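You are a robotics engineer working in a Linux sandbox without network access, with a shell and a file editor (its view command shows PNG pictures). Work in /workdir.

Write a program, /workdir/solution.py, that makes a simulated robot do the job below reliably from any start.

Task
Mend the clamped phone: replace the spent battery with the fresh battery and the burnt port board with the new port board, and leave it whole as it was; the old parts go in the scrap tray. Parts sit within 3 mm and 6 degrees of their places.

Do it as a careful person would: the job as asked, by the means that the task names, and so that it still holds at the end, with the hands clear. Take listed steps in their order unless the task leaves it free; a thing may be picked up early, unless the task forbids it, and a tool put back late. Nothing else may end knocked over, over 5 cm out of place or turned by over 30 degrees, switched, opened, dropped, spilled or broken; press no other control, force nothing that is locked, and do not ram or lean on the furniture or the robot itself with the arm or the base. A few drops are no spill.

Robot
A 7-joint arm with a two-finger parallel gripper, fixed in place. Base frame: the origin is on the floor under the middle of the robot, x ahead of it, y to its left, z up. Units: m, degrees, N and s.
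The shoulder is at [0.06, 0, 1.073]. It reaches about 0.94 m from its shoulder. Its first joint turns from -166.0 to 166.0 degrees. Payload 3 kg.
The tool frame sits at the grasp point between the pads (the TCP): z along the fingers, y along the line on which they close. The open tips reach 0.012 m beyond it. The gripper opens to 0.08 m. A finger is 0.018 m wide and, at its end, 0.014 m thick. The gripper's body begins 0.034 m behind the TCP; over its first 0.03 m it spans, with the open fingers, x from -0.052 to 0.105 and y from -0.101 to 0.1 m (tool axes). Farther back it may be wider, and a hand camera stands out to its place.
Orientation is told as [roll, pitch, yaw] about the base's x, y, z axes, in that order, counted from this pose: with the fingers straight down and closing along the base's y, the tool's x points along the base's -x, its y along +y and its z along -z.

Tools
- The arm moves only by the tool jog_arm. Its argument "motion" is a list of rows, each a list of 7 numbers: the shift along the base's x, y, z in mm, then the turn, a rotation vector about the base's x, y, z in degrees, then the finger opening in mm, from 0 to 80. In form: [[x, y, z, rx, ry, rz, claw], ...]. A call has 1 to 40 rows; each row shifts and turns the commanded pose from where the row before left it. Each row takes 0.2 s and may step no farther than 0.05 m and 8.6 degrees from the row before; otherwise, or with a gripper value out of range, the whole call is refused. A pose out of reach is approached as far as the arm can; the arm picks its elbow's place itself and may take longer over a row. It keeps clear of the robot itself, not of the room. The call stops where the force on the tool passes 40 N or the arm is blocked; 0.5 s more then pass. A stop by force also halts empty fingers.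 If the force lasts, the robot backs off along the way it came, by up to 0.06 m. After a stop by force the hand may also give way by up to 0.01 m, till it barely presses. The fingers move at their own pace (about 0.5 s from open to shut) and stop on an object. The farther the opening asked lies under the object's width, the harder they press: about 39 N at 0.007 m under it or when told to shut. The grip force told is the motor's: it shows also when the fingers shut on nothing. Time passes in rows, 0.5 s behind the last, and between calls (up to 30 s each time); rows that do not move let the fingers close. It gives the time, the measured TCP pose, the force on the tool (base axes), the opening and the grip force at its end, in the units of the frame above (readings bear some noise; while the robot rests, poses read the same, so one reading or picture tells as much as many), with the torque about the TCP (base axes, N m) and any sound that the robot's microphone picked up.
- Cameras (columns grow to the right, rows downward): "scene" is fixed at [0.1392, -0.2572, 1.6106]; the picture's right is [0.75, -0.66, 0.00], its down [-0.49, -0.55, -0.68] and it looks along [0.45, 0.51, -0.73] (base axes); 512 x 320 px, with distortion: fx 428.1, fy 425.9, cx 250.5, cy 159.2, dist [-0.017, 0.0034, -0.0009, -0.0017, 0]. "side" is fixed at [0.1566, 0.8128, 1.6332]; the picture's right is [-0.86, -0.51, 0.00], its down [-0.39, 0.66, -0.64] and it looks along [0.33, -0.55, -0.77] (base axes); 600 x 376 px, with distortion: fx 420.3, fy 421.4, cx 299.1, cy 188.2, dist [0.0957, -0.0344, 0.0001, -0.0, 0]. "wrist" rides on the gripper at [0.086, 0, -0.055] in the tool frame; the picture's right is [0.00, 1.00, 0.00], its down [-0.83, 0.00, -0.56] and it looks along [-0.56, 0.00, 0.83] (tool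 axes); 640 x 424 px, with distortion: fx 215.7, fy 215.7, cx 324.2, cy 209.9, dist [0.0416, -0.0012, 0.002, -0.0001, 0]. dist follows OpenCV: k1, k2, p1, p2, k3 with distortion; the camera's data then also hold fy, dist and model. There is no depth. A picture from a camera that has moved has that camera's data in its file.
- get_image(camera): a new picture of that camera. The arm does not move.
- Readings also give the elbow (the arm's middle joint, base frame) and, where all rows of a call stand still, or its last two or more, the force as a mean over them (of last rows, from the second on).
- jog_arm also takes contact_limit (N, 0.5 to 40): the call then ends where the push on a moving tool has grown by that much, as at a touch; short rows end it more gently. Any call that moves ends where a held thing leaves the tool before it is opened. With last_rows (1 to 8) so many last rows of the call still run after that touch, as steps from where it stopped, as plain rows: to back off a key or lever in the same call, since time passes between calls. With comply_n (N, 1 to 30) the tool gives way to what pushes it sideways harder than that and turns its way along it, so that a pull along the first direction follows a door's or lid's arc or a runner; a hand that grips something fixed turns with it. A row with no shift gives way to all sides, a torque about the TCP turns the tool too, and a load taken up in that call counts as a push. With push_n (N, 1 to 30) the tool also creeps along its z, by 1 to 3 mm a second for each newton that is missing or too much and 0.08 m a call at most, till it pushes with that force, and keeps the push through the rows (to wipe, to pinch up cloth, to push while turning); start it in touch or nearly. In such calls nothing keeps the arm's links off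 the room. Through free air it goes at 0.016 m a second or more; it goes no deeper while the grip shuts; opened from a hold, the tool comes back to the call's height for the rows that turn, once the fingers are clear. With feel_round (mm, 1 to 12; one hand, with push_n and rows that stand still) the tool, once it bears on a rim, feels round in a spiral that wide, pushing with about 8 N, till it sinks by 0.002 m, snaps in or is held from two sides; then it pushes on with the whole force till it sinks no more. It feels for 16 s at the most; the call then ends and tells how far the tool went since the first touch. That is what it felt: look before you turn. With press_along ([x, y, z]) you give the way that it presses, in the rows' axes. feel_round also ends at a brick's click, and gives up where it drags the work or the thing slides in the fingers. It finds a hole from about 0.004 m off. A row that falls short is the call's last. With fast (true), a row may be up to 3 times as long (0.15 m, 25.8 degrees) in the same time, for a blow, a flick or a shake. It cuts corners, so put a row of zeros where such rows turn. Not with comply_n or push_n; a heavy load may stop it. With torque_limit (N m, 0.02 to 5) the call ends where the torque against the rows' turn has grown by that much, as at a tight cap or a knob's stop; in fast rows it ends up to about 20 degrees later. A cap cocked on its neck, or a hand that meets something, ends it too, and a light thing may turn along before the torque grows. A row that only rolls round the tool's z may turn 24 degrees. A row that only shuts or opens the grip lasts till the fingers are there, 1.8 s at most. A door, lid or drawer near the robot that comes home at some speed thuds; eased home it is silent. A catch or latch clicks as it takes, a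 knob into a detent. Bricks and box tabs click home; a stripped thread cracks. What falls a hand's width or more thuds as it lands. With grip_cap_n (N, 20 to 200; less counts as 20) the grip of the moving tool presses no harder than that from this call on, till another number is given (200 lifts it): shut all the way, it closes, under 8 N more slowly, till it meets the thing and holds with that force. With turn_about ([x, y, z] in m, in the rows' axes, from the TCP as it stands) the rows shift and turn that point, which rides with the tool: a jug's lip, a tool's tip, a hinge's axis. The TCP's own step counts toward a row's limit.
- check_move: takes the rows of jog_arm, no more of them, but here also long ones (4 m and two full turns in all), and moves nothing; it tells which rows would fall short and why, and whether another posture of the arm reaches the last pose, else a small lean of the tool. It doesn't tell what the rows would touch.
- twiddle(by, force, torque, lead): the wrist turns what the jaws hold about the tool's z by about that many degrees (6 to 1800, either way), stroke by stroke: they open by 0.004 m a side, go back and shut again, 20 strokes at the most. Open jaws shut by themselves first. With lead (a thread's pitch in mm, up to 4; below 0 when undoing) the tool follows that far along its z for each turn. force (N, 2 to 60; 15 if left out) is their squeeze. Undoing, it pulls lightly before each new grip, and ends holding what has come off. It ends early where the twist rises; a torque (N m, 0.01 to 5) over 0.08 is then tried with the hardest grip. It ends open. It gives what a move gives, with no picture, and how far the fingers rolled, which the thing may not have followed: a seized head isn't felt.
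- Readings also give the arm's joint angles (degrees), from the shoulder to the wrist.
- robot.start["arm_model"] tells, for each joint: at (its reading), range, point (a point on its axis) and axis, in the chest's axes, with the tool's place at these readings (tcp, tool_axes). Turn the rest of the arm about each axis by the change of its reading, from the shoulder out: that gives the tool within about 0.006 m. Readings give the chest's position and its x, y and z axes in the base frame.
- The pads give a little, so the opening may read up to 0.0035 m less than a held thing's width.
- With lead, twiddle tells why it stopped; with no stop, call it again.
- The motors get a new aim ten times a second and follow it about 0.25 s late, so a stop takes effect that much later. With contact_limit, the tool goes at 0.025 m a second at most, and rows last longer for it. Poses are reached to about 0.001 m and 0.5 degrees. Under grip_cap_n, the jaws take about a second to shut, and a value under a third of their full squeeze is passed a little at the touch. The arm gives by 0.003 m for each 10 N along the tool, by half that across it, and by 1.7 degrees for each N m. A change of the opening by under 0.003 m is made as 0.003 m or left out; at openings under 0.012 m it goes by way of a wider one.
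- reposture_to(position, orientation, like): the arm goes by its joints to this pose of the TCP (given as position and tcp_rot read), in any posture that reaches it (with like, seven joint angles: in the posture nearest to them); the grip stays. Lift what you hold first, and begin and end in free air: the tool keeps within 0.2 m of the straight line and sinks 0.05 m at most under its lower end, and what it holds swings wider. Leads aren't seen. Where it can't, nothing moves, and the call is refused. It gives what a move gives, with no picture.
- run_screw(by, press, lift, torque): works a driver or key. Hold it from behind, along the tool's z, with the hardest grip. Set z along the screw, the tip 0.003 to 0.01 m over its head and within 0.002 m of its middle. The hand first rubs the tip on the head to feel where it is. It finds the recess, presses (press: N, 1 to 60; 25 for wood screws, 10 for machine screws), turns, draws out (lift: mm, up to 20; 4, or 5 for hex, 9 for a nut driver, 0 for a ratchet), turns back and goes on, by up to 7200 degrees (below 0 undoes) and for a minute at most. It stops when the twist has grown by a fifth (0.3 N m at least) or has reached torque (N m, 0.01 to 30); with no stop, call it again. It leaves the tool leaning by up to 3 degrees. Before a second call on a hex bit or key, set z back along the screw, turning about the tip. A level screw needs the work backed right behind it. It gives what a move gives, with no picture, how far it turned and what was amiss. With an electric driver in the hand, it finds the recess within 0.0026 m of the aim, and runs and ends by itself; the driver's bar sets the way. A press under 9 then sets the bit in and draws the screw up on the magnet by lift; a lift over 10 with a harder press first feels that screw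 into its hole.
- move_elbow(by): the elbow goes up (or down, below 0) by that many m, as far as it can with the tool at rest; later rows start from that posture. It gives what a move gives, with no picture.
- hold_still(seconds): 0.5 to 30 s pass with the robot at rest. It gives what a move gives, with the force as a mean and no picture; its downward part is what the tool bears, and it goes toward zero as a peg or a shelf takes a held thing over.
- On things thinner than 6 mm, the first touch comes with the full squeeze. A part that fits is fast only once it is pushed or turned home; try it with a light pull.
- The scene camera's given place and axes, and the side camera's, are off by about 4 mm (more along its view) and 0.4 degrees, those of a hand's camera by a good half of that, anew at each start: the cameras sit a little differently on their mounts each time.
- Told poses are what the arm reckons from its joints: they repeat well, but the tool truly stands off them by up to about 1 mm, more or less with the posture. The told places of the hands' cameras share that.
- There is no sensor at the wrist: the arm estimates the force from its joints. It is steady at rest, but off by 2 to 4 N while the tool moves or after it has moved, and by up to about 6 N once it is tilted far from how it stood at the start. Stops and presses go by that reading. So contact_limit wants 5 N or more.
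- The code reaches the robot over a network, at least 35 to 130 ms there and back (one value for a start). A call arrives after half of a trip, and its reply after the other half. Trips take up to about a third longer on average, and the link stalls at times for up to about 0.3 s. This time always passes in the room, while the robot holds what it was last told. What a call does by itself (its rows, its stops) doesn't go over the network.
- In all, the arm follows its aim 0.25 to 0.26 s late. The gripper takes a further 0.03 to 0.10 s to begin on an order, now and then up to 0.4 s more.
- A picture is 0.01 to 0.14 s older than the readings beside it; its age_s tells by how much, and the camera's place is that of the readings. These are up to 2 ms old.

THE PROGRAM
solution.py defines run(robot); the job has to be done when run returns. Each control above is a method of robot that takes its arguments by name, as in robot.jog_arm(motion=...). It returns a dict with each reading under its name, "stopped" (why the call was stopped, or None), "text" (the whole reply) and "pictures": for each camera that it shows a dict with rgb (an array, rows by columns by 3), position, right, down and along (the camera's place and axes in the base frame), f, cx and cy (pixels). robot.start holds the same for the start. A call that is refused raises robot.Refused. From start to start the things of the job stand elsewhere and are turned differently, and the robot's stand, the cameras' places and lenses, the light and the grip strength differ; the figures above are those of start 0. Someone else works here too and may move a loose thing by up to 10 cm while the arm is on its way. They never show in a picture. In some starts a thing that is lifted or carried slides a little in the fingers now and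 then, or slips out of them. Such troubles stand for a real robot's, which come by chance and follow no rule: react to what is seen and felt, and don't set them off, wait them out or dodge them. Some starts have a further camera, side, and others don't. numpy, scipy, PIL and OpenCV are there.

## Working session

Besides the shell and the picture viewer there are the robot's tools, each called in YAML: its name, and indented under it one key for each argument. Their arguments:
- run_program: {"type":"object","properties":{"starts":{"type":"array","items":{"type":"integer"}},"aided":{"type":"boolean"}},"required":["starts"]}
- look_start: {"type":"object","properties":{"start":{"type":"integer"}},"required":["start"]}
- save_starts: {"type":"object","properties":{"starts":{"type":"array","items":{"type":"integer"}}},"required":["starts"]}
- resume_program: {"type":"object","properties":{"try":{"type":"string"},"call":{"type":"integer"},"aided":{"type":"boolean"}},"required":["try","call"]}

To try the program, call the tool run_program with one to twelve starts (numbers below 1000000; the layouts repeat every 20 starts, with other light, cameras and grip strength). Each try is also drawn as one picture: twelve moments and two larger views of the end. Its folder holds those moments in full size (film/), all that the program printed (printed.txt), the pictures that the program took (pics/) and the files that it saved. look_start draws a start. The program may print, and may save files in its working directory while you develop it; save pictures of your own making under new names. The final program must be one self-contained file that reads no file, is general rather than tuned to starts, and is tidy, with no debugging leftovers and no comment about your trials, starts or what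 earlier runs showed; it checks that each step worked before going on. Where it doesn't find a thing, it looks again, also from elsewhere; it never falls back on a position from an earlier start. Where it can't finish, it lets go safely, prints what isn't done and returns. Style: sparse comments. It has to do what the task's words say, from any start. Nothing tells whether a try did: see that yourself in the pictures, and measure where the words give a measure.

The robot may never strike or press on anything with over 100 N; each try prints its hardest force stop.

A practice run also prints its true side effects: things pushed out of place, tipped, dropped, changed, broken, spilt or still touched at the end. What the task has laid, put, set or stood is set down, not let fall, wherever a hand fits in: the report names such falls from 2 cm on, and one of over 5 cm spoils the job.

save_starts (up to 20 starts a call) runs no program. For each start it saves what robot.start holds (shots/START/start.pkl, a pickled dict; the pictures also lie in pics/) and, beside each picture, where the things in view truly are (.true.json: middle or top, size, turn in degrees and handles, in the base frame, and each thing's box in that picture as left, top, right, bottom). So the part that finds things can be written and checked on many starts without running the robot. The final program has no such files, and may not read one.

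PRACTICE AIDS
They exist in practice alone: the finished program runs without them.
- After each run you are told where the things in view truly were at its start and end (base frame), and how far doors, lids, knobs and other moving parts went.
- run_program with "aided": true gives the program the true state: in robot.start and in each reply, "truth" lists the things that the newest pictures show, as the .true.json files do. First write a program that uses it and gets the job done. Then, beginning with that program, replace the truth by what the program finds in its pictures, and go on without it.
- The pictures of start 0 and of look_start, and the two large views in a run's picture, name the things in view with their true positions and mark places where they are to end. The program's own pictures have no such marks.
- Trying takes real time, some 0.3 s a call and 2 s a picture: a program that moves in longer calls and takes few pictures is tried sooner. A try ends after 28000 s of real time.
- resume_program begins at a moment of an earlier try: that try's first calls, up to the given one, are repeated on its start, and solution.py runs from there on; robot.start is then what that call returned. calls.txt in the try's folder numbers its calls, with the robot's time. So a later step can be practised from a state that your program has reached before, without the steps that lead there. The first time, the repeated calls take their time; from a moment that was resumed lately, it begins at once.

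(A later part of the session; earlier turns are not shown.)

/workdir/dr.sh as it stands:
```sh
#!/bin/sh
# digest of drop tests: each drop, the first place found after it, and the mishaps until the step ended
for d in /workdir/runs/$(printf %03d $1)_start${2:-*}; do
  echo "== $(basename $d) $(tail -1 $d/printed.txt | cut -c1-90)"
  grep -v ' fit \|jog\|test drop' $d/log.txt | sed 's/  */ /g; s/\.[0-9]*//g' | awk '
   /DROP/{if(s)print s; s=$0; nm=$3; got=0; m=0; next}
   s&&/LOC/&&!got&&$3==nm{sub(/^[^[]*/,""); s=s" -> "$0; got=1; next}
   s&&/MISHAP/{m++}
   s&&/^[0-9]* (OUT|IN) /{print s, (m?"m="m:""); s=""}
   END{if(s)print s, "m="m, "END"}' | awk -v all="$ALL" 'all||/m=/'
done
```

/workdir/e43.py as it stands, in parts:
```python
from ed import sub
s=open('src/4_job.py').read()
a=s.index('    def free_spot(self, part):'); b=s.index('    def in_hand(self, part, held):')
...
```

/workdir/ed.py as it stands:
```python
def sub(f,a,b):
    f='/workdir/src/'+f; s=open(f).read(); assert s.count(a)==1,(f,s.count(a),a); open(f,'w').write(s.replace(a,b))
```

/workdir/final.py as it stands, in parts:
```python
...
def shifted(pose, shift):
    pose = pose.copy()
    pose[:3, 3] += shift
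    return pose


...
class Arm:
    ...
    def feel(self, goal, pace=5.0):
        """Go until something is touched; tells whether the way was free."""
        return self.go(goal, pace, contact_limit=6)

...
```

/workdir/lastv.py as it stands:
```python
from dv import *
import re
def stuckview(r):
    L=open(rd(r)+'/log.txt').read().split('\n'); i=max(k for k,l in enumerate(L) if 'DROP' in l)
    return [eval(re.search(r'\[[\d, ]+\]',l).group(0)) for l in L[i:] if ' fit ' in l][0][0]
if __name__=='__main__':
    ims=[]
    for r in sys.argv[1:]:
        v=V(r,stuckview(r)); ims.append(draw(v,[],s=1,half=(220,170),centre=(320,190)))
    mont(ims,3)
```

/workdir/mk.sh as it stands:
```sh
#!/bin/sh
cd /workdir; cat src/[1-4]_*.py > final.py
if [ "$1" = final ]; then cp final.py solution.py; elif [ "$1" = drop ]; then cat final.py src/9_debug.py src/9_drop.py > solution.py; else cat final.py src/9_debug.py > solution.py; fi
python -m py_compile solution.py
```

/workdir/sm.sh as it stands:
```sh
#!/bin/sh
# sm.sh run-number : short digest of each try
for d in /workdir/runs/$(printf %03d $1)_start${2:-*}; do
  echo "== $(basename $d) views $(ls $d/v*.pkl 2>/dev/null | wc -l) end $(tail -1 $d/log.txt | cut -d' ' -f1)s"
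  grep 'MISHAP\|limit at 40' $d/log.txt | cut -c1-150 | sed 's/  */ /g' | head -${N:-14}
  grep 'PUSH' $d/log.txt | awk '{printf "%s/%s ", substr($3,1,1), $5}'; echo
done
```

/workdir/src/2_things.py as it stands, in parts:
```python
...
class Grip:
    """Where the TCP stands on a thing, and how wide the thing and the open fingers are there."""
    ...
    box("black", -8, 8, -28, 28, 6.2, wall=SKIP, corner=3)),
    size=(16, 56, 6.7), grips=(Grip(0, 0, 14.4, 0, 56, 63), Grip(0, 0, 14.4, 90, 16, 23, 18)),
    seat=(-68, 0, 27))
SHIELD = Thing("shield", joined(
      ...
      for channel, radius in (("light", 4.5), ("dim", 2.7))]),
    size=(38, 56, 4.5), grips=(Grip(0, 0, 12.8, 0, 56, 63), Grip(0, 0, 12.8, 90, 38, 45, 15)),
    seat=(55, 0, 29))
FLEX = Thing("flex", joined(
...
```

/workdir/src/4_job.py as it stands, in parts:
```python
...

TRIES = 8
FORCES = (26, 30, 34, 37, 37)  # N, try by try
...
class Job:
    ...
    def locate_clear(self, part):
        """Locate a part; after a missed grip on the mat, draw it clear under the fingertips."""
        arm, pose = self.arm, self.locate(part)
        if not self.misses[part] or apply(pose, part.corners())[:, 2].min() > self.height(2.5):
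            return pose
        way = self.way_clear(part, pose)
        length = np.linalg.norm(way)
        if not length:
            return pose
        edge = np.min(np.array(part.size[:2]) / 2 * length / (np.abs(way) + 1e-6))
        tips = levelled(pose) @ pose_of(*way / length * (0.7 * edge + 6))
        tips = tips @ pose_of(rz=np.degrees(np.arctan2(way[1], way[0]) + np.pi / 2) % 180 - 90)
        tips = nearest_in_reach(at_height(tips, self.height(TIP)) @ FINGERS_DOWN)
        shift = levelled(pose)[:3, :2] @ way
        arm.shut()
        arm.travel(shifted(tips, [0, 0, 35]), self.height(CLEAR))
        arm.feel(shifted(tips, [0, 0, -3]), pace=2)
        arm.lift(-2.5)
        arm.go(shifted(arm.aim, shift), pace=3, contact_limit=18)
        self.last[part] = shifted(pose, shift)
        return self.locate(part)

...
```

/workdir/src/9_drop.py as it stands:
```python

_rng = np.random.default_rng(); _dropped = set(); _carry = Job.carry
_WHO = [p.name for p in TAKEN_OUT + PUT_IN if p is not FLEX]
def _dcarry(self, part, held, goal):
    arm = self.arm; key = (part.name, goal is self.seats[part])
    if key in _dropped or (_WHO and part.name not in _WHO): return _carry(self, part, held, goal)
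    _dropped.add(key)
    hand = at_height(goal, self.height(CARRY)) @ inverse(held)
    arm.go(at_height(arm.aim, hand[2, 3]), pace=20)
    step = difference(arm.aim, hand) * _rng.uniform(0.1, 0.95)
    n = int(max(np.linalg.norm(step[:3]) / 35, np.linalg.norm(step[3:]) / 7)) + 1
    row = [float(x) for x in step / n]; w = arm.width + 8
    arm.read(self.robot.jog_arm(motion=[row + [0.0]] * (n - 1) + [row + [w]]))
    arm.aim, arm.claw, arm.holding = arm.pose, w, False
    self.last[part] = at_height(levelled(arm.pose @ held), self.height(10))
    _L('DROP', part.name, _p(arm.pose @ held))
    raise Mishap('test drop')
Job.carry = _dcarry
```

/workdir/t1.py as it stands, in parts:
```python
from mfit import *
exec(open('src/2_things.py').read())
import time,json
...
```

```bash
cd /workdir && sed -i 's/^_WHO = .*/_WHO = [p.name for p in TAKEN_OUT + PUT_IN if p is not FLEX]/' src/9_drop.py && ./mk.sh drop
```

```text
(no output)
```

run_program:
  starts: [1,4,7,10,13,17]

```text
start 1: the program ran to its end; ended at 856 s after 740 calls; force stops 0; side effects: none; picture: runs/030_start1/film.png
truly, at the start (base frame, m): new port board middle [0.629, 0.319, 0.757], turned -71.0 degrees; fresh battery middle [0.708, 0.346, 0.757], turned -71.0 degrees; purple back cover middle [0.745, 0.15, 0.784], turned -90.0 degrees; scrap top [0.725, 0.502, 0.746], turned 0.0 degrees
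truly, at the end (base frame, m): new port board middle [0.637, 0.294, 0.749], turned -9.0 degrees; fresh battery middle [0.708, 0.347, 0.757], turned -71.0 degrees; flex cable middle [0.747, 0.015, 0.744], turned -90.0 degrees; shield cover middle [0.79, -0.055, 0.744], turned -90.0 degrees; loudspeaker middle [0.689, -0.055, 0.746], turned -90.0 degrees; purple back cover middle [0.746, -0.147, 0.756], turned -88.0 degrees; spent battery middle [0.717, 0.518, 0.749], turned -90.0 degrees; burnt port board middle [0.692, 0.462, 0.749], turned 179.0 degrees; scrap top [0.725, 0.502, 0.746], turned 0.0 degrees; tablet back middle [0.82, -0.485, 0.758], turned -90.0 degrees; small module board middle [0.64, -0.485, 0.748], turned -90.0 degrees; flex carton middle [1.135, -0.29, 0.78], turned -95.0 degrees
test drop; trying again
test drop; trying again
something is in the way; trying again
something is in the way; trying again
the part slipped out of the fingers; trying again
test drop; trying again
test drop; trying again
test drop; trying again
test drop; trying again
Stopped: the new port board wasn't found. Not done: put in the new port board; put in the fresh battery; put in the flex; put in the shield; put in the loudspeaker; put in the back cover.

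start 4: the program ran to its end; ended at 986 s after 863 calls; force stops 0; side effects: none; picture: runs/030_start4/film.png
truly, at the start (base frame, m): new port board middle [0.636, 0.271, 0.757], turned -93.0 degrees; fresh battery middle [0.719, 0.267, 0.757], turned -93.0 degrees; purple back cover middle [0.695, 0.1, 0.784], turned -90.0 degrees; scrap top [0.675, 0.452, 0.746], turned 0.0 degrees; spares board middle [0.693, 0.269, 0.748], turned -93.0 degrees
truly, at the end (base frame, m): new port board middle [0.655, 0.245, 0.749], turned -78.0 degrees; fresh battery middle [0.719, 0.267, 0.757], turned -93.0 degrees; flex cable middle [0.697, -0.034, 0.744], turned -90.0 degrees; shield cover middle [0.74, -0.105, 0.744], turned -90.0 degrees; loudspeaker middle [0.639, -0.106, 0.746], turned -90.0 degrees; purple back cover middle [0.695, -0.216, 0.756], turned -88.0 degrees; spent battery middle [0.669, 0.47, 0.749], turned -90.0 degrees; burnt port board middle [0.643, 0.417, 0.749], turned 180.0 degrees; scrap top [0.676, 0.454, 0.746], turned 0.0 degrees; tablet back middle [0.77, -0.535, 0.758], turned -90.0 degrees; small module board middle [0.59, -0.535, 0.748], turned -90.0 degrees; flex carton middle [1.085, -0.34, 0.78], turned -95.0 degrees
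test drop; trying again
the back cover doesn't show between the fingers; trying again
test drop; trying again
something is in the way; trying again
something is in the way; trying again
test drop; trying again
test drop; trying again
something is in the way; trying again
something is in the way; trying again
test drop; trying again
test drop; trying again
Stopped: the new port board wasn't found. Not done: put in the new port board; put in the fresh battery; put in the flex; put in the shield; put in the loudspeaker; put in the back cover.

start 7: the program ran to its end; ended at 1384 s after 1254 calls; force stops 0; side effects: none; picture: runs/030_start7/film.png
truly, at the start (base frame, m): new port board middle [0.538, 0.41, 0.757], turned -88.0 degrees; fresh battery middle [0.621, 0.413, 0.757], turned -88.0 degrees; purple back cover middle [0.645, 0.2, 0.784], turned -90.0 degrees; scrap top [0.625, 0.552, 0.746], turned 0.0 degrees
truly, at the end (base frame, m): new port board middle [0.576, 0.2, 0.772], turned -90.0 degrees; fresh battery middle [0.639, 0.2, 0.772], turned -90.0 degrees; flex cable middle [0.633, 0.188, 0.773], turned -90.0 degrees; shield cover middle [0.7, 0.2, 0.774], turned -90.0 degrees; purple back cover middle [0.646, -0.094, 0.756], turned -90.0 degrees; spent battery middle [0.619, 0.568, 0.749], turned -91.0 degrees; burnt port board middle [0.591, 0.515, 0.749], turned 180.0 degrees; scrap top [0.625, 0.552, 0.746], turned 0.0 degrees; scrap tray middle [0.625, 0.552, 0.752], turned 0.0 degrees; spares board middle [0.595, 0.412, 0.748], turned -88.0 degrees; screen spray middle [0.497, 0.85, 0.8], turned -90.0 degrees
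test drop; trying again
test drop; trying again
test drop; trying again
test drop; trying again
something is in the way; trying again
something is in the way; trying again
test drop; trying again
test drop; trying again
test drop; trying again
something is in the way; trying again
something is in the way; trying again
test drop; trying again
test drop; trying again
test drop; trying again
Stopped: the loudspeaker wasn't found. Not done: put in the loudspeaker; put in the back cover.

start 10: the program ran to its end; ended at 1924 s after 1652 calls; force stops 2, the hardest at 40 N; side effects: none; picture: runs/030_start10/film.png
truly, at the start (base frame, m): new port board middle [0.54, 0.245, 0.757], turned -75.0 degrees; fresh battery middle [0.62, 0.267, 0.757], turned -75.0 degrees; purple back cover middle [0.645, 0.05, 0.784], turned -90.0 degrees; scrap top [0.625, 0.402, 0.746], turned 0.0 degrees
truly, at the end (base frame, m): new port board middle [0.576, 0.05, 0.772], turned -90.0 degrees; fresh battery middle [0.639, 0.05, 0.772], turned -90.0 degrees; flex cable middle [0.633, 0.038, 0.773], turned -90.0 degrees; shield cover middle [0.715, -0.015, 0.759], turned -101.0 degrees; purple back cover middle [0.645, -0.247, 0.756], turned -88.0 degrees; spent battery middle [0.616, 0.419, 0.749], turned -90.0 degrees; burnt port board middle [0.591, 0.364, 0.749], turned 180.0 degrees; scrap top [0.625, 0.402, 0.746], turned 0.0 degrees; phone leaflet middle [0.934, 0.069, 0.873], turned -89.0 degrees; spares board middle [0.595, 0.26, 0.748], turned -75.0 degrees
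test drop; trying again
test drop; trying again
something is in the way; trying again
something is in the way; trying again
test drop; trying again
test drop; trying again
test drop; trying again
the burnt port board has moved; trying again
test drop; trying again
the fingers don't get round the new port board; trying again
test drop; trying again
test drop; trying again
the fingers don't get round the shield; trying again
something is in the way; trying again
something is in the way; trying again
something is in the way; trying again
something may be loose under the shield; opening the phone again
something is in the way; trying again
something is in the way; trying again
the fingers don't get round the shield; trying again
something is in the way; trying again
something is in the way; trying again
something is in the way; trying again
the fingers don't get round the shield; trying again
something is in the way; trying again
Stopped: the shield couldn't be taken out and put aside. Not done: take out the shield; take out the flex; put in the new port board; put in the fresh battery; put in the flex; put in the shield; put in the loudspeaker; put in the back cover.

start 13: the program ran to its end; ended at 914 s after 834 calls; force stops 1, the hardest at 67 N; side effects: none; picture: runs/030_start13/film.png
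truly, at the start (base frame, m): new port board middle [0.559, 0.45, 0.757], turned -102.0 degrees; fresh battery middle [0.641, 0.433, 0.757], turned -102.0 degrees; purple back cover middle [0.595, 0.25, 0.784], turned -90.0 degrees; scrap top [0.575, 0.602, 0.746], turned 0.0 degrees
truly, at the end (base frame, m): new port board middle [0.55, 0.484, 0.745], turned -109.0 degrees; fresh battery middle [0.644, 0.432, 0.757], turned -102.0 degrees; flex cable middle [0.596, 0.115, 0.744], turned -90.0 degrees; shield cover middle [0.639, 0.045, 0.744], turned -90.0 degrees; loudspeaker middle [0.538, 0.045, 0.746], turned -90.0 degrees; purple back cover middle [0.595, -0.08, 0.756], turned -90.0 degrees; spent battery middle [0.568, 0.632, 0.749], turned -90.0 degrees; burnt port board middle [0.528, 0.473, 0.751], turned -142.0 degrees; scrap top [0.578, 0.615, 0.746], turned 0.0 degrees; tablet back middle [0.67, -0.385, 0.758], turned -90.0 degrees; small module board middle [0.49, -0.385, 0.748], turned -90.0 degrees; flex carton middle [0.985, -0.19, 0.78], turned -95.0 degrees; phone leaflet middle [0.917, 0.223, 0.873], turned -92.0 degrees
test drop; trying again
test drop; trying again
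test drop; trying again
test drop; trying again
something is in the way; trying again
something is in the way; trying again
something is in the way; trying again
something is in the way; trying again
something is in the way; trying again
something is in the way; trying again
test drop; trying again
Stopped: the burnt port board wasn't found. Not done: take out the burnt port board; put in the new port board; put in the fresh battery; put in the flex; put in the shield; put in the loudspeaker; put in the back cover.

start 17: the program ran to its end; ended at 1541 s after 1332 calls; force stops 0; side effects: none; picture: runs/030_start17/film.png
truly, at the start (base frame, m): new port board middle [0.638, 0.423, 0.757], turned -114.0 degrees; fresh battery middle [0.714, 0.389, 0.757], turned -114.0 degrees; purple back cover middle [0.645, 0.2, 0.784], turned -90.0 degrees; scrap top [0.625, 0.552, 0.746], turned 0.0 degrees; scrap tray middle [0.625, 0.552, 0.752], turned 0.0 degrees
truly, at the end (base frame, m): new port board middle [0.576, 0.2, 0.772], turned -90.0 degrees; fresh battery middle [0.639, 0.2, 0.772], turned -90.0 degrees; flex cable middle [0.633, 0.188, 0.773], turned -90.0 degrees; shield cover middle [0.7, 0.2, 0.774], turned -90.0 degrees; loudspeaker middle [0.563, 0.115, 0.75], turned -167.0 degrees; purple back cover middle [0.644, -0.096, 0.756], turned -88.0 degrees; spent battery middle [0.616, 0.569, 0.749], turned -90.0 degrees; burnt port board middle [0.591, 0.514, 0.749], turned 180.0 degrees; scrap top [0.625, 0.552, 0.746], turned 0.0 degrees; spares board middle [0.69, 0.4, 0.748], turned -114.0 degrees; scrap tray middle [0.625, 0.552, 0.752], turned 0.0 degrees; phone leaflet middle [0.999, 0.215, 0.873], turned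 -86.0 degrees
test drop; trying again
test drop; trying again
test drop; trying again
test drop; trying again
test drop; trying again
the fingers don't get round the burnt port board; trying again
test drop; trying again
test drop; trying again
something is in the way; trying again
the flex has moved; trying again
test drop; trying again
something is in the way; trying again
something is in the way; trying again
test drop; trying again
Stopped: the loudspeaker wasn't found. Not done: put in the loudspeaker; put in the back cover.
```

```bash
cd /workdir && ./dr.sh 30 | cut -c1-120; grep -h 'limit at 40' runs/030*/log.txt | cut -c1-120;  python lastv.py 30:1 30:4 30:7 30:10 30:13 30:17
```

```text
== 030_start1 Stopped: the new port board wasn't found. Not done: put in the new port board; put in the 
205 DROP loudspeaker [ -61 -106 43 -0 -0 0] -> [-74 -69 4 10 -4 -53] m=3
789 DROP new port board [-99 114 42 -0 1 11] m=0 END
== 030_start10 Stopped: the shield couldn't be taken out and put aside. Not done: take out the shield; ta
195 DROP loudspeaker [ -61 -100 43 0 -0 0] -> [-62 -72 4 10 -1 -15] m=2
610 DROP burnt port board [-67 147 43 -0 0 -43 ] -> [-67 126 -0 -0 -0 -37 ] m=1
771 DROP new port board [-96 149 42 -0 -0 12] -> [-93 126 0 0 -0 -7] m=1
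1071 DROP shield [ 53 -25 42 -0 -0 -0] -> [ 66 -65 14 25 3 -15] m=4
== 030_start13 Stopped: the burnt port board wasn't found. Not done: take out the burnt port board; put i
399 DROP spent battery [-26 247 42 -0 0 -0] -> [-21 238 9 -20 -0 1] m=6
835 DROP burnt port board [-60 235 42 -0 0 -66] m=0 END
== 030_start17 Stopped: the loudspeaker wasn't found. Not done: put in the loudspeaker; put in the back c
551 DROP burnt port board [-59 254 42 0 0 -73] -> [-61 229 0 -0 -0 -65] m=1
834 DROP fresh battery [14 64 42 -0 -0 -8] -> [ 25 97 5 -8 -0 -11] m=1
1102 DROP shield [ 52 -57 42 -0 0 -0] -> [ 51 -86 5 11 0 -1] m=2
1408 DROP loudspeaker [-70 -27 42 0 -0 -0] m=0 END
== 030_start4 Stopped: the new port board wasn't found. Not done: put in the new port board; put in the 
120 DROP back cover [ 0 -254 42 0 -0 0] -> [ 0 -219 -0 -0 -0 -0] m=1
232 DROP loudspeaker [ -62 -103 43 0 -0 0] -> [-64 -68 5 11 -1 -0] m=2
559 DROP spent battery [-28 276 42 -0 -0 -0] -> [-25 242 -0 -0 0 0 ] m=2
924 DROP new port board [-60 152 42 -0 -0 -1] m=0 END
== 030_start7 Stopped: the loudspeaker wasn't found. Not done: put in the loudspeaker; put in the back c
403 DROP spent battery [-16 86 43 -0 0 -0] -> [-14 86 6 -10 -0 -4] m=2
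1250 DROP loudspeaker [ -59 -149 42 0 -0 0] m=0 END
1476       jog [ 62.36 -90.38  21.3    0.11   0.22  75.  ] F [ 0.5 -0.5  0.6] w 0.0  stopped in row 16: the force on the
1588       jog [ 63.66 -89.08  22.6   -0.26  -0.2   75.1 ] F [ 1.5 -0.2  0.1] w 0.0  stopped in row 15: the force on the
```

View /workdir/tmp/a.png

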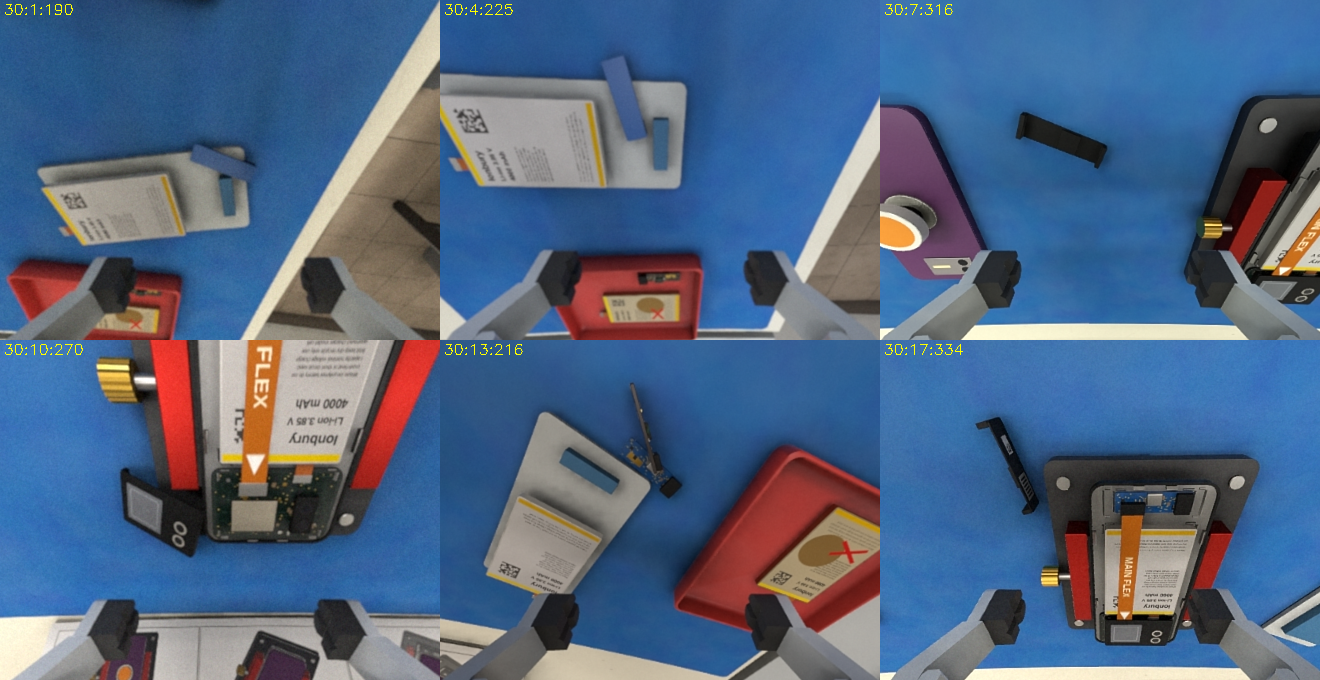

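```bash
cd /workdir && grep -v ' fit ' runs/030_start13/log.txt | awk '$1>=399 && $1<=800' | grep -v 'LOC scrap' | cut -c1-175 | sed 's/  */ /g; s/\(\.[0-9]\)[0-9]/\1/g; s/stopped in row/@/; s/the force on the tool//' | head -60; echo; grep -v ' fit ' runs/030_start10/log.txt | awk '$1>=1071 && $1<=1500' | cut -c1-175 | sed 's/  */ /g; s/\(\.[0-9]\)[0-9]/\1/g; s/stopped in row/@/; s/the force on the tool//' | head -40
```

```text
399 DROP spent battery [-26.1 247.0 42.2 -0.2 0.2 -0.0]
399 MISHAP test drop [-33.7 246.9 56.5 -0.4 -1.9 -0.0]
408 LOC spent battery [-21.7 238.1 9.8 -20.2 -0.3 1.8]
435 LOC spent battery [-21.8 238.2 10.2 -19.8 0.1 1.8 ]
435 GRIP spent battery Grip(x=0, y=0, z=13.7, turn=0, width=56, opening=63, slack=28) [-7.4 0. 14.0 -0. -2. -0. ]
440 jog [-29.4 245.6 46.7 -19.7 -1.8 2.2] F [ 0.4 -0.4 -0.8] w 62.9 @ 10:  changed by as much as was ask
440 MISHAP something is in the way [-29.4 245.6 46.7 -19.7 -1.8 2.2]
450 LOC spent battery [-21.2 238.1 9.2 -20.3 -0.9 1.8]
475 LOC spent battery [-21.6 238.1 9.7 -19.8 -0.3 1.8]
478 WAY spent battery [-45. 0.]
480 shut [-21.9 238.9 159.4 0.1 0.2 0.3] 0.0
487 jog [-64.6 237.6 22.8 -0.1 -0.1 1.8] F [-0.2 0. 0.9] w 0.0 @ 15:  changed by as much as was ask
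506 LOC spent battery [-36.9 244.9 8.2 -15.4 0.6 -1.7]
506 GRIP spent battery Grip(x=0, y=0, z=13.7, turn=0, width=56, opening=63, slack=28) [-7.4 0. 14.0 -0. -2. 0. ]
510 jog [-43.8 251.2 42.6 -15.4 -1.4 -1.4] F [ 0.8 -0.8 0.8] w 62.9 @ 11:  changed by as much as was ask
510 MISHAP something is in the way [-43.8 251.2 42.6 -15.4 -1.4 -1.4]
521 LOC spent battery [-36.6 244.7 7.7 -15.6 0.2 -1.7]
547 LOC spent battery [-36.8 245.0 7.8 -15.5 0.4 -1.6]
550 WAY spent battery [-45. 0.]
552 shut [-36.9 245.4 160. -0. 0.2 0.0] 0.0
559 jog [-79.6 246.2 19.1 0.1 -0. -1.8] F [ 1.1 -0.7 -0.1] w 0.0 @ 16:  changed by as much as was ask
561 jog [-83.0 247.2 18.4 0. 0. -1.9] F [-1.7 0.4 -0.8] w 0.0 @ 3:  passed its limit at 67 N (the 
575 LOC spent battery [-39.7 248.2 5.3 0. 0.0 -1.1]
575 GRIP spent battery Grip(x=-30, y=0, z=13.7, turn=0, width=56, opening=63, slack=0) [-30. -0. 13.7 -0. -0. 0. ]
580 jog [-70.5 250.3 31.8 0.2 0.2 -1.0] F [-0.9 -0.5 0.9] w 62.9 @ 12:  changed by as much as was ask
580 MISHAP something is in the way [-70.5 250.3 31.8 0.2 0.2 -1.0]
590 LOC spent battery [-39.6 248.2 5.5 0. 0.0 -1.1]
616 LOC spent battery [-39.3 248.1 4.9 0. -0.0 -1.2]
616 GRIP spent battery Grip(x=30, y=0, z=13.7, turn=0, width=56, opening=63, slack=0) [ 26.3 0. 15.7 -25.0 0. 178.2]
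625 jog [-14.4 248.5 33.9 -24.8 -0.1 177.0] F [-0.8 0.2 0.5] w 62.9 @ 12:  changed by as much as was ask
625 MISHAP something is in the way [-14.4 248.5 33.9 -24.8 -0.1 177.0]
641 LOC spent battery [-39.6 248.1 5.2 0. 0.0 -1.0]
666 LOC spent battery [-39.7 248.3 5.5 0. 0.0 -1.1]
666 GRIP spent battery Grip(x=0, y=0, z=13.7, turn=0, width=56, opening=63, slack=28) [-14.8 -0. 14.3 -0. -4. -0. ]
671 jog [-54.5 249.4 32. 0.3 -3.9 -1.2] F [ 0.8 -0.9 2.3] w 62.9 @ 12:  changed by as much as was ask
671 MISHAP something is in the way [-54.5 249.4 32. 0.3 -3.9 -1.2]
681 LOC spent battery [-39.5 248.2 5.1 0. -0.0 -1.0]
709 LOC spent battery [-39.6 248.1 5.1 0. -0.0 -1.0]
709 GRIP spent battery Grip(x=-30, y=0, z=13.7, turn=0, width=56, opening=63, slack=0) [-30. 0. 13.7 -0. -0. -0. ]
714 jog [-69.2 248.9 31.8 0.2 0.2 -1.1] F [ 1.4 0.6 -1. ] w 63.2 @ 12:  changed by as much as was ask
714 MISHAP something is in the way [-69.2 248.9 31.8 0.2 0.2 -1.1]
724 LOC spent battery [-39.8 248.1 5.3 0. 0.0 -1.0]
749 LOC spent battery [-39.6 248.1 5.1 0. -0. -0.9]
749 GRIP spent battery Grip(x=30, y=0, z=13.7, turn=0, width=56, opening=63, slack=0) [ 25.8 0. 15.8 -28.1 0. 177.7]
761 straddle True [-13.7 248.0 20.4 -27.9 0.1 176.6] depth 3.7
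763 shut [-13.7 248.1 20.6 -27.9 -0. 176.6 ] 54.7
766 HAND spent battery [-39.2 248.7 15.3 0.0 -0.1 -0.7] change [ 0.6 0.3 0.4 -0.0 -0.1 0.2 ]
766 PICKED spent battery
770 HAND spent battery [-31.6 381.2 42.2 -0.4 -0.0 0.0] change [-0.4 -0.1 -0.3 -0.4 0.1 0.3]
776 jog [ -5.6 381.4 19.5 -27.8 -0.4 177.0] F [0.3 1.2 0.2] w 54.7 @ 7:  changed by as much as was aske
793 LOC spent battery [-31.5 381.7 3.8 -0. 0. -0.4]

1071 DROP shield [ 53.7 -25.3 42.3 -0.1 -0.0 -0.1]
1071 MISHAP test drop [ 54.0 -24.9 54.2 0. -0.1 0. ]
1086 LOC shield [ 66.8 -65.1 14.1 25.9 3.2 -15.3]
1086 OFF shield [73.5 -0.8]
1094 LOC shield [ 66.8 -65.1 14.0 26.0 3.0 -15.3]
1094 GRIP shield Grip(x=0, y=0, z=12.8, turn=0, width=56, opening=63, slack=0) [-0.8 0. 13.4 -0. -4. -0. ]
1097 SPOT shield [ 44. -205. 0. 0. 0. 0.]
1105 LOC shield [ 66.7 -65.1 14.2 26. 3.2 -15.3]
1105 GRIP shield Grip(x=0, y=0, z=12.8, turn=0, width=56, opening=63, slack=0) [-0.8 0. 13.4 -0. -4. -0. ]
1113 jog [ 65.6 -72.3 30.6 25.2 -0.6 -16.0] F [ 0.9 -0.7 -0.7] w 63.0 @ 4:  changed by as much as was aske
1115 jog [ 65.9 -71.0 30.8 25.2 -0.7 -16.1] F [ 0.8 -1.4 0.6] w 63.0 @ 5:  changed by as much as was aske
1117 jog [ 65.8 -71.0 30.8 25.2 -0.7 -16.1] F [ 1.4 -1.6 -0.1] w 63.0 @ 4:  changed by as much as was aske
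1118 straddle False [ 65.9 -71.0 30.9 25.2 -0.6 -16.0] depth -0.5
1118 MISHAP the fingers don't get round the shield [ 65.9 -71.0 30.9 25.2 -0.6 -16.0]
1129 LOC shield [ 66.7 -65.1 14.1 26.0 3.2 -15.3]
1129 OFF shield [73.5 -0.7]
1137 LOC shield [ 66.9 -65.2 13.9 25.8 3.0 -15.4 ]
1140 WAY shield [ -0. -60.]
1141 shut [ -0.6 -64.9 159.9 0.1 0.1 0.1 ] 0.0
1150 jog [ 59.2 -89.5 21.7 0.0 0.3 72.9 ] F [-0.1 -0.3 0.7] w 0.0 @ 16:  changed by as much as was ask
1172 LOC shield [ 66.6 -65.3 13.8 29.9 -4.6 -16.1]
1172 GRIP shield Grip(x=0, y=0, z=12.8, turn=90, width=38, opening=45, slack=15) [ 0. 8.3 13.4 -3.1 3.1 89.9]
1175 SPOT shield [ 44. -205. 0. 0. 0. 0.]
1183 LOC shield [ 66.5 -65.3 13.9 30.0 -4.4 -16.0]
1186 WAY shield [ -0. -60.]
1187 shut [ 0.0 -65.3 159.4 0. 0. -0.2 ] 0.0
1196 jog [ 59.7 -89.8 21.4 0.1 -0.1 73.4 ] F [ 0. -1.5 -0.3] w 0.0 @ 16:  changed by as much as was ask
1218 LOC shield [ 67.7 -65.3 13.8 30.0 -4.5 -16.3]
1218 GRIP shield Grip(x=0, y=0, z=12.8, turn=90, width=38, opening=45, slack=15) [ 0. 8.3 13.4 -3.1 3.1 89.9]
1224 jog [ 67.4 -67.0 39.6 16.5 -22.6 71.9 ] F [ 2.1 -0.9 -1.1] w 45.0 @ 10:  changed by as much as was ask
1224 MISHAP something is in the way [ 67.4 -67.0 39.6 16.5 -22.6 71.9 ]
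1236 LOC shield [ 67.5 -65.2 14.0 30.1 -4.6 -16.3 ]
1236 OFF shield [75.6 -0.7 ]
1245 LOC shield [ 67.6 -65.2 14. 30.1 -4.8 -16.3]
1248 WAY shield [ -0. -60.]
1249 shut [ -0.1 -64.9 159.8 0. 0. 0.1 ] 0.0
1258 jog [ 60.2 -90.1 21.5 0.0 0.0 73.2 ] F [ 0.8 0.6 -0.1] w 0.0 @ 16:  changed by as much as was ask
1280 LOC shield [ 67.8 -65.1 13.9 30.0 -4.4 -16.2]
1280 GRIP shield Grip(x=0, y=0, z=12.8, turn=90, width=38, opening=45, slack=15) [ 0. 8.3 13.4 -3.1 3.1 89.9]
1283 SPOT shield [ 44. -205. 0. 0. 0. 0.]
```

```bash
cd /workdir && cat > e44.py <<'E'
from ed import sub
sub('2_things.py','''    size=(16, 56, 6.7), grips=(Grip(0, 0, 14.4, 0, 56, 63), Grip(0, 0, 14.4, 90, 16, 23, 18)),
    seat=(-68, 0, 27))''','''    size=(16, 56, 6.7), seat=(-68, 0, 27),
    grips=(Grip(0, 0, 14.4, 0, 56, 63), *[Grip(0, y, 14.4, 90, 16, 23) for y in (0, -22, 22)]))''')
sub('2_things.py','''    size=(38, 56, 4.5), grips=(Grip(0, 0, 12.8, 0, 56, 63), Grip(0, 0, 12.8, 90, 38, 45, 15)),
    seat=(55, 0, 29))''','''    size=(38, 56, 4.5), seat=(55, 0, 29),
    grips=(Grip(0, 0, 12.8, 0, 56, 63), *[Grip(0, y, 12.8, 90, 38, 45) for y in (0, -22, 22)]))''')
sub('4_job.py','pace=3, contact_limit=18)','pace=2, contact_limit=12)')
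sub('4_job.py','''        arm.feel(shifted(tips, [0, 0, -3]), pace=2)
''','''        arm.feel(shifted(tips, [0, 0, -3]), pace=1)
''')
sub('4_job.py','TRIES = 8','TRIES = 10')
E
python e44.py && ./mk.sh
```

```text
(no output)
```

run_program:
  starts: [21,42,63,84,105,126,147,168,189,210,231,252]

```text
start 21: the program ran to its end; ended at 753 s after 747 calls; force stops 0; side effects: none; picture: runs/031_start21/film.png
truly, at the start (base frame, m): new port board middle [0.629, 0.319, 0.757], turned -71.0 degrees; fresh battery middle [0.708, 0.346, 0.757], turned -71.0 degrees; purple back cover middle [0.745, 0.15, 0.784], turned -90.0 degrees; scrap top [0.725, 0.502, 0.746], turned 0.0 degrees
truly, at the end (base frame, m): new port board middle [0.676, 0.15, 0.772], turned -90.0 degrees; fresh battery middle [0.739, 0.15, 0.772], turned -90.0 degrees; purple back cover middle [0.745, 0.15, 0.784], turned -90.0 degrees; spent battery middle [0.717, 0.518, 0.749], turned -90.0 degrees; burnt port board middle [0.691, 0.465, 0.749], turned 180.0 degrees; scrap top [0.725, 0.502, 0.746], turned 0.0 degrees; spares board middle [0.683, 0.338, 0.748], turned -71.0 degrees; phone leaflet middle [1.103, 0.23, 0.873], turned -93.0 degrees; scrap tray middle [0.725, 0.502, 0.752], turned 0.0 degrees
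the part slipped out of the fingers; trying again
The phone is mended.

start 42: the program ran to its end; ended at 736 s after 712 calls; force stops 0; side effects: none; picture: runs/031_start42/film.png
truly, at the start (base frame, m): new port board middle [0.679, 0.368, 0.757], turned -113.0 degrees; fresh battery middle [0.756, 0.336, 0.757], turned -113.0 degrees; purple back cover middle [0.745, 0.15, 0.784], turned -90.0 degrees; scrap top [0.725, 0.502, 0.746], turned 0.0 degrees
truly, at the end (base frame, m): new port board middle [0.676, 0.15, 0.772], turned -90.0 degrees; fresh battery middle [0.739, 0.15, 0.772], turned -90.0 degrees; purple back cover middle [0.745, 0.15, 0.784], turned -90.0 degrees; spent battery middle [0.717, 0.519, 0.749], turned -90.0 degrees; burnt port board middle [0.691, 0.465, 0.749], turned -180.0 degrees; scrap top [0.725, 0.502, 0.746], turned 0.0 degrees; spares board middle [0.731, 0.346, 0.748], turned -113.0 degrees; phone leaflet middle [1.045, 0.249, 0.873], turned -93.0 degrees; scrap tray middle [0.725, 0.502, 0.752], turned 0.0 degrees
The phone is mended.

start 63: the program ran to its end; ended at 759 s after 719 calls; force stops 0; side effects: none; picture: runs/031_start63/film.png
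truly, at the start (base frame, m): new port board middle [0.594, 0.405, 0.757], turned -69.0 degrees; fresh battery middle [0.672, 0.435, 0.757], turned -69.0 degrees; purple back cover middle [0.645, 0.25, 0.784], turned -90.0 degrees; scrap top [0.625, 0.602, 0.746], turned 0.0 degrees
truly, at the end (base frame, m): new port board middle [0.576, 0.25, 0.772], turned -90.0 degrees; fresh battery middle [0.639, 0.25, 0.772], turned -90.0 degrees; purple back cover middle [0.645, 0.25, 0.784], turned -90.0 degrees; spent battery middle [0.617, 0.619, 0.749], turned -90.0 degrees; burnt port board middle [0.591, 0.565, 0.749], turned -180.0 degrees; scrap top [0.625, 0.602, 0.746], turned 0.0 degrees; spares board middle [0.647, 0.425, 0.748], turned -69.0 degrees; phone leaflet middle [0.948, 0.337, 0.873], turned -94.0 degrees; scrap tray middle [0.625, 0.602, 0.752], turned 0.0 degrees
The phone is mended.

start 84: the program ran to its end; ended at 799 s after 789 calls; force stops 0; side effects: none; picture: runs/031_start84/film.png
truly, at the start (base frame, m): new port board middle [0.636, 0.271, 0.757], turned -93.0 degrees; fresh battery middle [0.719, 0.267, 0.757], turned -93.0 degrees; purple back cover middle [0.695, 0.1, 0.784], turned -90.0 degrees; scrap top [0.675, 0.452, 0.746], turned 0.0 degrees; spares board middle [0.693, 0.269, 0.748], turned -93.0 degrees
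truly, at the end (base frame, m): new port board middle [0.626, 0.1, 0.772], turned -90.0 degrees; fresh battery middle [0.689, 0.1, 0.772], turned -90.0 degrees; purple back cover middle [0.695, 0.1, 0.784], turned -90.0 degrees; spent battery middle [0.667, 0.468, 0.749], turned -90.0 degrees; burnt port board middle [0.642, 0.414, 0.749], turned 180.0 degrees; scrap top [0.675, 0.452, 0.746], turned 0.0 degrees; spares board middle [0.693, 0.269, 0.748], turned -93.0 degrees; phone leaflet middle [1.033, 0.15, 0.873], turned -80.0 degrees; scrap tray middle [0.675, 0.452, 0.752], turned 0.0 degrees
the hand can't rise; trying again
The phone is mended.

start 105: the program ran to its end; ended at 756 s after 732 calls; force stops 0; side effects: none; picture: runs/031_start105/film.png
truly, at the start (base frame, m): new port board middle [0.595, 0.425, 0.757], turned -89.0 degrees; fresh battery middle [0.679, 0.427, 0.757], turned -89.0 degrees; purple back cover middle [0.645, 0.2, 0.784], turned -90.0 degrees; scrap top [0.625, 0.552, 0.746], turned 0.0 degrees
truly, at the end (base frame, m): new port board middle [0.576, 0.2, 0.772], turned -90.0 degrees; fresh battery middle [0.639, 0.2, 0.772], turned -90.0 degrees; purple back cover middle [0.645, 0.2, 0.784], turned -90.0 degrees; spent battery middle [0.615, 0.568, 0.749], turned -90.0 degrees; burnt port board middle [0.591, 0.514, 0.749], turned -180.0 degrees; scrap top [0.625, 0.552, 0.746], turned 0.0 degrees; spares board middle [0.652, 0.427, 0.748], turned -89.0 degrees; phone leaflet middle [0.967, 0.246, 0.873], turned -89.0 degrees; scrap tray middle [0.625, 0.552, 0.752], turned 0.0 degrees
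The phone is mended.

start 126: the program ran to its end; ended at 950 s after 838 calls; force stops 0; side effects: none; picture: runs/031_start126/film.png
truly, at the start (base frame, m): new port board middle [0.734, 0.368, 0.757], turned -94.0 degrees; fresh battery middle [0.817, 0.363, 0.757], turned -94.0 degrees; purple back cover middle [0.745, 0.15, 0.784], turned -90.0 degrees; scrap top [0.725, 0.502, 0.746], turned 0.0 degrees
truly, at the end (base frame, m): new port board middle [0.676, 0.15, 0.772], turned -90.0 degrees; fresh battery middle [0.739, 0.15, 0.772], turned -90.0 degrees; purple back cover middle [0.745, 0.15, 0.784], turned -90.0 degrees; spent battery middle [0.719, 0.519, 0.749], turned -90.0 degrees; burnt port board middle [0.692, 0.465, 0.749], turned 180.0 degrees; scrap top [0.725, 0.502, 0.746], turned 0.0 degrees; spares board middle [0.791, 0.365, 0.748], turned -94.0 degrees; phone leaflet middle [1.081, 0.08, 0.873], turned -97.0 degrees; scrap tray middle [0.725, 0.502, 0.752], turned 0.0 degrees
the part slipped out of the fingers; trying again
something is in the way; trying again
The phone is mended.

start 147: the program ran to its end; ended at 750 s after 731 calls; force stops 0; side effects: none; picture: runs/031_start147/film.png
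truly, at the start (base frame, m): new port board middle [0.538, 0.41, 0.757], turned -88.0 degrees; fresh battery middle [0.621, 0.413, 0.757], turned -88.0 degrees; purple back cover middle [0.645, 0.2, 0.784], turned -90.0 degrees; scrap top [0.625, 0.552, 0.746], turned 0.0 degrees; spares board middle [0.595, 0.412, 0.748], turned -88.0 degrees
truly, at the end (base frame, m): new port board middle [0.576, 0.2, 0.772], turned -90.0 degrees; fresh battery middle [0.639, 0.2, 0.772], turned -90.0 degrees; purple back cover middle [0.645, 0.2, 0.784], turned -90.0 degrees; spent battery middle [0.616, 0.568, 0.749], turned -90.0 degrees; burnt port board middle [0.591, 0.515, 0.749], turned 180.0 degrees; scrap top [0.625, 0.552, 0.746], turned 0.0 degrees; spares board middle [0.595, 0.412, 0.748], turned -88.0 degrees; phone leaflet middle [0.994, 0.143, 0.873], turned -88.0 degrees; scrap tray middle [0.625, 0.552, 0.752], turned 0.0 degrees
the part slipped out of the fingers; trying again
The phone is mended.

start 168: the program ran to its end; ended at 805 s after 785 calls; force stops 0; side effects: none; picture: runs/031_start168/film.png
truly, at the start (base frame, m): new port board middle [0.623, 0.327, 0.757], turned -102.0 degrees; fresh battery middle [0.704, 0.309, 0.757], turned -102.0 degrees; purple back cover middle [0.645, 0.1, 0.784], turned -90.0 degrees; scrap top [0.625, 0.452, 0.746], turned 0.0 degrees
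truly, at the end (base frame, m): new port board middle [0.576, 0.1, 0.772], turned -90.0 degrees; fresh battery middle [0.639, 0.1, 0.772], turned -90.0 degrees; purple back cover middle [0.645, 0.1, 0.784], turned -90.0 degrees; spent battery middle [0.615, 0.468, 0.749], turned -89.0 degrees; burnt port board middle [0.59, 0.414, 0.749], turned 180.0 degrees; scrap top [0.625, 0.452, 0.746], turned 0.0 degrees; spares board middle [0.678, 0.315, 0.748], turned -102.0 degrees; phone leaflet middle [0.938, 0.104, 0.873], turned -88.0 degrees; scrap tray middle [0.625, 0.452, 0.752], turned 0.0 degrees
the part slipped out of the fingers; trying again
the part slipped out of the fingers; trying again
The phone is mended.

start 189: the program ran to its end; ended at 727 s after 710 calls; force stops 0; side effects: none; picture: runs/031_start189/film.png
truly, at the start (base frame, m): new port board middle [0.544, 0.282, 0.757], turned -92.0 degrees; fresh battery middle [0.627, 0.278, 0.757], turned -92.0 degrees; purple back cover middle [0.645, 0.1, 0.784], turned -90.0 degrees; scrap top [0.625, 0.452, 0.746], turned 0.0 degrees; spares board middle [0.601, 0.279, 0.748], turned -92.0 degrees; scrap tray middle [0.625, 0.452, 0.752], turned 0.0 degrees
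truly, at the end (base frame, m): new port board middle [0.576, 0.1, 0.772], turned -90.0 degrees; fresh battery middle [0.639, 0.1, 0.772], turned -90.0 degrees; purple back cover middle [0.645, 0.1, 0.784], turned -90.0 degrees; spent battery middle [0.616, 0.469, 0.749], turned -90.0 degrees; burnt port board middle [0.591, 0.414, 0.749], turned 180.0 degrees; scrap top [0.625, 0.452, 0.746], turned 0.0 degrees; spares board middle [0.601, 0.279, 0.748], turned -92.0 degrees; phone leaflet middle [0.965, 0.085, 0.873], turned -93.0 degrees; scrap tray middle [0.625, 0.452, 0.752], turned 0.0 degrees
The phone is mended.

start 210: the program ran to its end; ended at 779 s after 702 calls; force stops 0; side effects: none; picture: runs/031_start210/film.png
truly, at the start (base frame, m): new port board middle [0.54, 0.245, 0.757], turned -75.0 degrees; fresh battery middle [0.62, 0.267, 0.757], turned -75.0 degrees; purple back cover middle [0.645, 0.05, 0.784], turned -90.0 degrees; scrap top [0.625, 0.402, 0.746], turned 0.0 degrees; spares board middle [0.595, 0.26, 0.748], turned -75.0 degrees; scrap tray middle [0.625, 0.402, 0.752], turned 0.0 degrees
truly, at the end (base frame, m): new port board middle [0.576, 0.05, 0.772], turned -90.0 degrees; fresh battery middle [0.639, 0.05, 0.772], turned -90.0 degrees; purple back cover middle [0.645, 0.05, 0.784], turned -90.0 degrees; spent battery middle [0.616, 0.419, 0.749], turned -90.0 degrees; burnt port board middle [0.592, 0.363, 0.749], turned -180.0 degrees; scrap top [0.625, 0.402, 0.746], turned 0.0 degrees; spares board middle [0.595, 0.26, 0.748], turned -75.0 degrees; phone leaflet middle [0.934, 0.069, 0.873], turned -89.0 degrees; scrap tray middle [0.625, 0.402, 0.752], turned 0.0 degrees
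The phone is mended.

start 231: the program ran to its end; ended at 763 s after 706 calls; force stops 0; side effects: none; picture: runs/031_start231/film.png
truly, at the start (base frame, m): new port board middle [0.527, 0.303, 0.757], turned -105.0 degrees; fresh battery middle [0.607, 0.282, 0.757], turned -105.0 degrees; purple back cover middle [0.645, 0.1, 0.784], turned -90.0 degrees; scrap top [0.625, 0.452, 0.746], turned 0.0 degrees; spares board middle [0.582, 0.288, 0.748], turned -105.0 degrees
truly, at the end (base frame, m): new port board middle [0.576, 0.1, 0.772], turned -90.0 degrees; fresh battery middle [0.639, 0.1, 0.772], turned -90.0 degrees; purple back cover middle [0.645, 0.1, 0.784], turned -90.0 degrees; spent battery middle [0.616, 0.469, 0.749], turned -90.0 degrees; burnt port board middle [0.591, 0.414, 0.749], turned 180.0 degrees; scrap top [0.625, 0.452, 0.746], turned 0.0 degrees; spares board middle [0.582, 0.288, 0.748], turned -105.0 degrees; phone leaflet middle [0.98, 0.062, 0.873], turned -84.0 degrees; scrap tray middle [0.625, 0.452, 0.752], turned 0.0 degrees
The phone is mended.

start 252: the program ran to its end; ended at 719 s after 693 calls; force stops 0; side effects: none; picture: runs/031_start252/film.png
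truly, at the start (base frame, m): new port board middle [0.572, 0.376, 0.757], turned -101.0 degrees; fresh battery middle [0.654, 0.36, 0.757], turned -101.0 degrees; purple back cover middle [0.695, 0.15, 0.784], turned -90.0 degrees; scrap top [0.675, 0.502, 0.746], turned 0.0 degrees; spares board middle [0.628, 0.365, 0.748], turned -101.0 degrees
truly, at the end (base frame, m): new port board middle [0.626, 0.15, 0.772], turned -90.0 degrees; fresh battery middle [0.689, 0.15, 0.772], turned -90.0 degrees; purple back cover middle [0.695, 0.15, 0.784], turned -90.0 degrees; spent battery middle [0.666, 0.518, 0.749], turned -90.0 degrees; burnt port board middle [0.642, 0.464, 0.749], turned 180.0 degrees; scrap top [0.675, 0.502, 0.746], turned 0.0 degrees; spares board middle [0.628, 0.365, 0.748], turned -101.0 degrees; phone leaflet middle [1.02, 0.098, 0.873], turned -85.0 degrees; scrap tray middle [0.675, 0.502, 0.752], turned 0.0 degrees
The phone is mended.
```

```bash
cd /workdir; ./sm.sh 31 | grep -v '^==' | cut -c1-120; grep -h KNOB runs/031*/log.txt | awk '{printf "%s/%s ", $3, $3+$4}'; echo; c() { grep -v ' fit ' runs/031_start$1/log.txt | grep -B$2 -A$3 'MISHAP' | cut -c1-150 | sed 's/  */ /g; s/\(\.[0-9]\)[0-9]/\1/g; s/stopped in row/@/; s/the force on the tool//'; }; c 84 6 3; echo; c 126 3 5
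```

```text
T/9.1 F/27.2 T/8.0 T/14.8 T/8.0 T/17.1 
702 MISHAP the part slipped out of the fingers [ 51.55 -51.21 56.2 -0. -0.1 -0.05]
732 MISHAP something is in the way [ 51.01 -97.81 39.4 0.1 -0.1 3.85]
T/28.1 T/14.1 T/7.2 T/13.1 T/3.4 T/18.5 
462 MISHAP the part slipped out of the fingers [-10.53 -1.08 56.9 0.1 -0.1 -0.29]
T/7.4 T/7.9 T/7.7 T/16.6 T/9.0 T/19.2 
115 MISHAP the part slipped out of the fingers [ -5.01 -191.12 63.4 0.2 0.1 0.21]
145 MISHAP the part slipped out of the fingers [ -8.88 -115.71 42.3 0.3 -0.01 -3.99]
T/4.4 T/15.6 T/3.9 T/7.9 T/7.6 T/20.9 
T/4.9 T/10.6 T/5.9 T/10.3 T/10.2 T/22.4 
576 MISHAP the part slipped out of the fingers [ 51.19 -76.72 56.7 -0. -0.3 -0.08]
T/8.2 T/17.4 T/8.5 T/14.5 T/9.2 T/14.7 
T/4.9 F/21.0 T/-0.2 T/14.5 T/6.0 T/12.9 
T/7.1 F/27.7 T/8.7 T/16.2 T/11.9 T/14.8 
T/2.2 T/15.0 T/4.6 T/8.8 T/5.1 T/11.8 
F/26.6 T/14.2 T/5.8 T/9.8 T/13.2 T/14.9 
T/11.0 F/26.6 T/7.0 T/14.6 T/4.9 T/19.0 
170 MISHAP the hand can't rise [ -56.45 -204.86 80.8 -0. 0.6 0.2 ]
F/29.6 T/11.2 F/26.3 T/6.8 T/17.3 T/9.5 T/20.4 
0.15/742.1 -0.37/741 0.71/742.8 0.05/741.6 0.32/742.3 0.43/742 0.39/742 1.07/742.4 0.45/741.8 0.77/742.4 0.2/742.2 0.38/742.2 
153 straddle True [-67.6 -0.0 41.5 0. 0. -0.1 ] depth 4.2
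155 shut [-67.5 -0.4 41.3 -0.2 0.1 0.2 ] 55.1
157 jog [-67.4 0.3 50.7 -0.1 -0. 0.2 ] F [ 1.2 0.8 -1. ] w 55.1 heard: pop 
158 HAND loudspeaker [-66.8 0.7 35.1 -0.0 -0.2 0.1] change [ 1.0 0.5 -0.6 0.0 -0.2 -0.2]
158 PICKED loudspeaker
162 HAND loudspeaker [ -55.6 -204.2 42.5 -0. -0.5 0.0] change [-0.0 0.0 0.2 0.0 -0.2 -0.1]
170 MISHAP the hand can't rise [ -56.4 -204.8 80.8 -0. 0.6 0.2 ]
174 SPOT loudspeaker [ -78. -205. 0. 0. 0. -0.]
182 LOC loudspeaker [ -55.9 -204.7 -0.2 -0. -0. 0.0]
190 straddle True [ -56.1 -204.0 15.1 -0.1 -0.2 0.1 ] depth 3.4

699 HAND shield [ 44.3 -203.2 8.4 -0.0 0.1 -0. ] change [ 0.4 1.1 -0.1 -0.0 0.1 0.0]
699 PICKED shield
702 jog [ 51.5 -51.2 56.2 -0. -0.1 -0.0] F [-1. 2.3 0.6] w 0.0 @ 5: the held thing left the tool; the commanded pose
702 MISHAP the part slipped out of the fingers [ 51.5 -51.2 56.2 -0. -0.1 -0.0]
719 LOC shield [ 50.8 -98.2 -0.3 -0. -0. 3.9]
719 OFF shield [ 99.5 -29.3]
728 LOC shield [ 50.8 -98.2 -0.2 -0. -0. 3.8]
732 jog [ 51.0 -97.8 39.4 0.1 -0.1 3.8] F [ 1.6 -1.9 -1.4] w 63.0 @ 11:  changed by as much as wa
732 MISHAP something is in the way [ 51.0 -97.8 39.4 0.1 -0.1 3.8]
744 LOC shield [ 50.9 -98.1 -0.4 -0. -0. 3.8]
744 OFF shield [ 99.5 -29.4 ]
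753 LOC shield [ 50.8 -98.1 -0.3 -0. -0. 3.7]
756 WAY shield [ 21.2 -21.2]
758 shut [ -0.5 -98.1 159.8 -0.3 -0.2 0.0] 0.0
```

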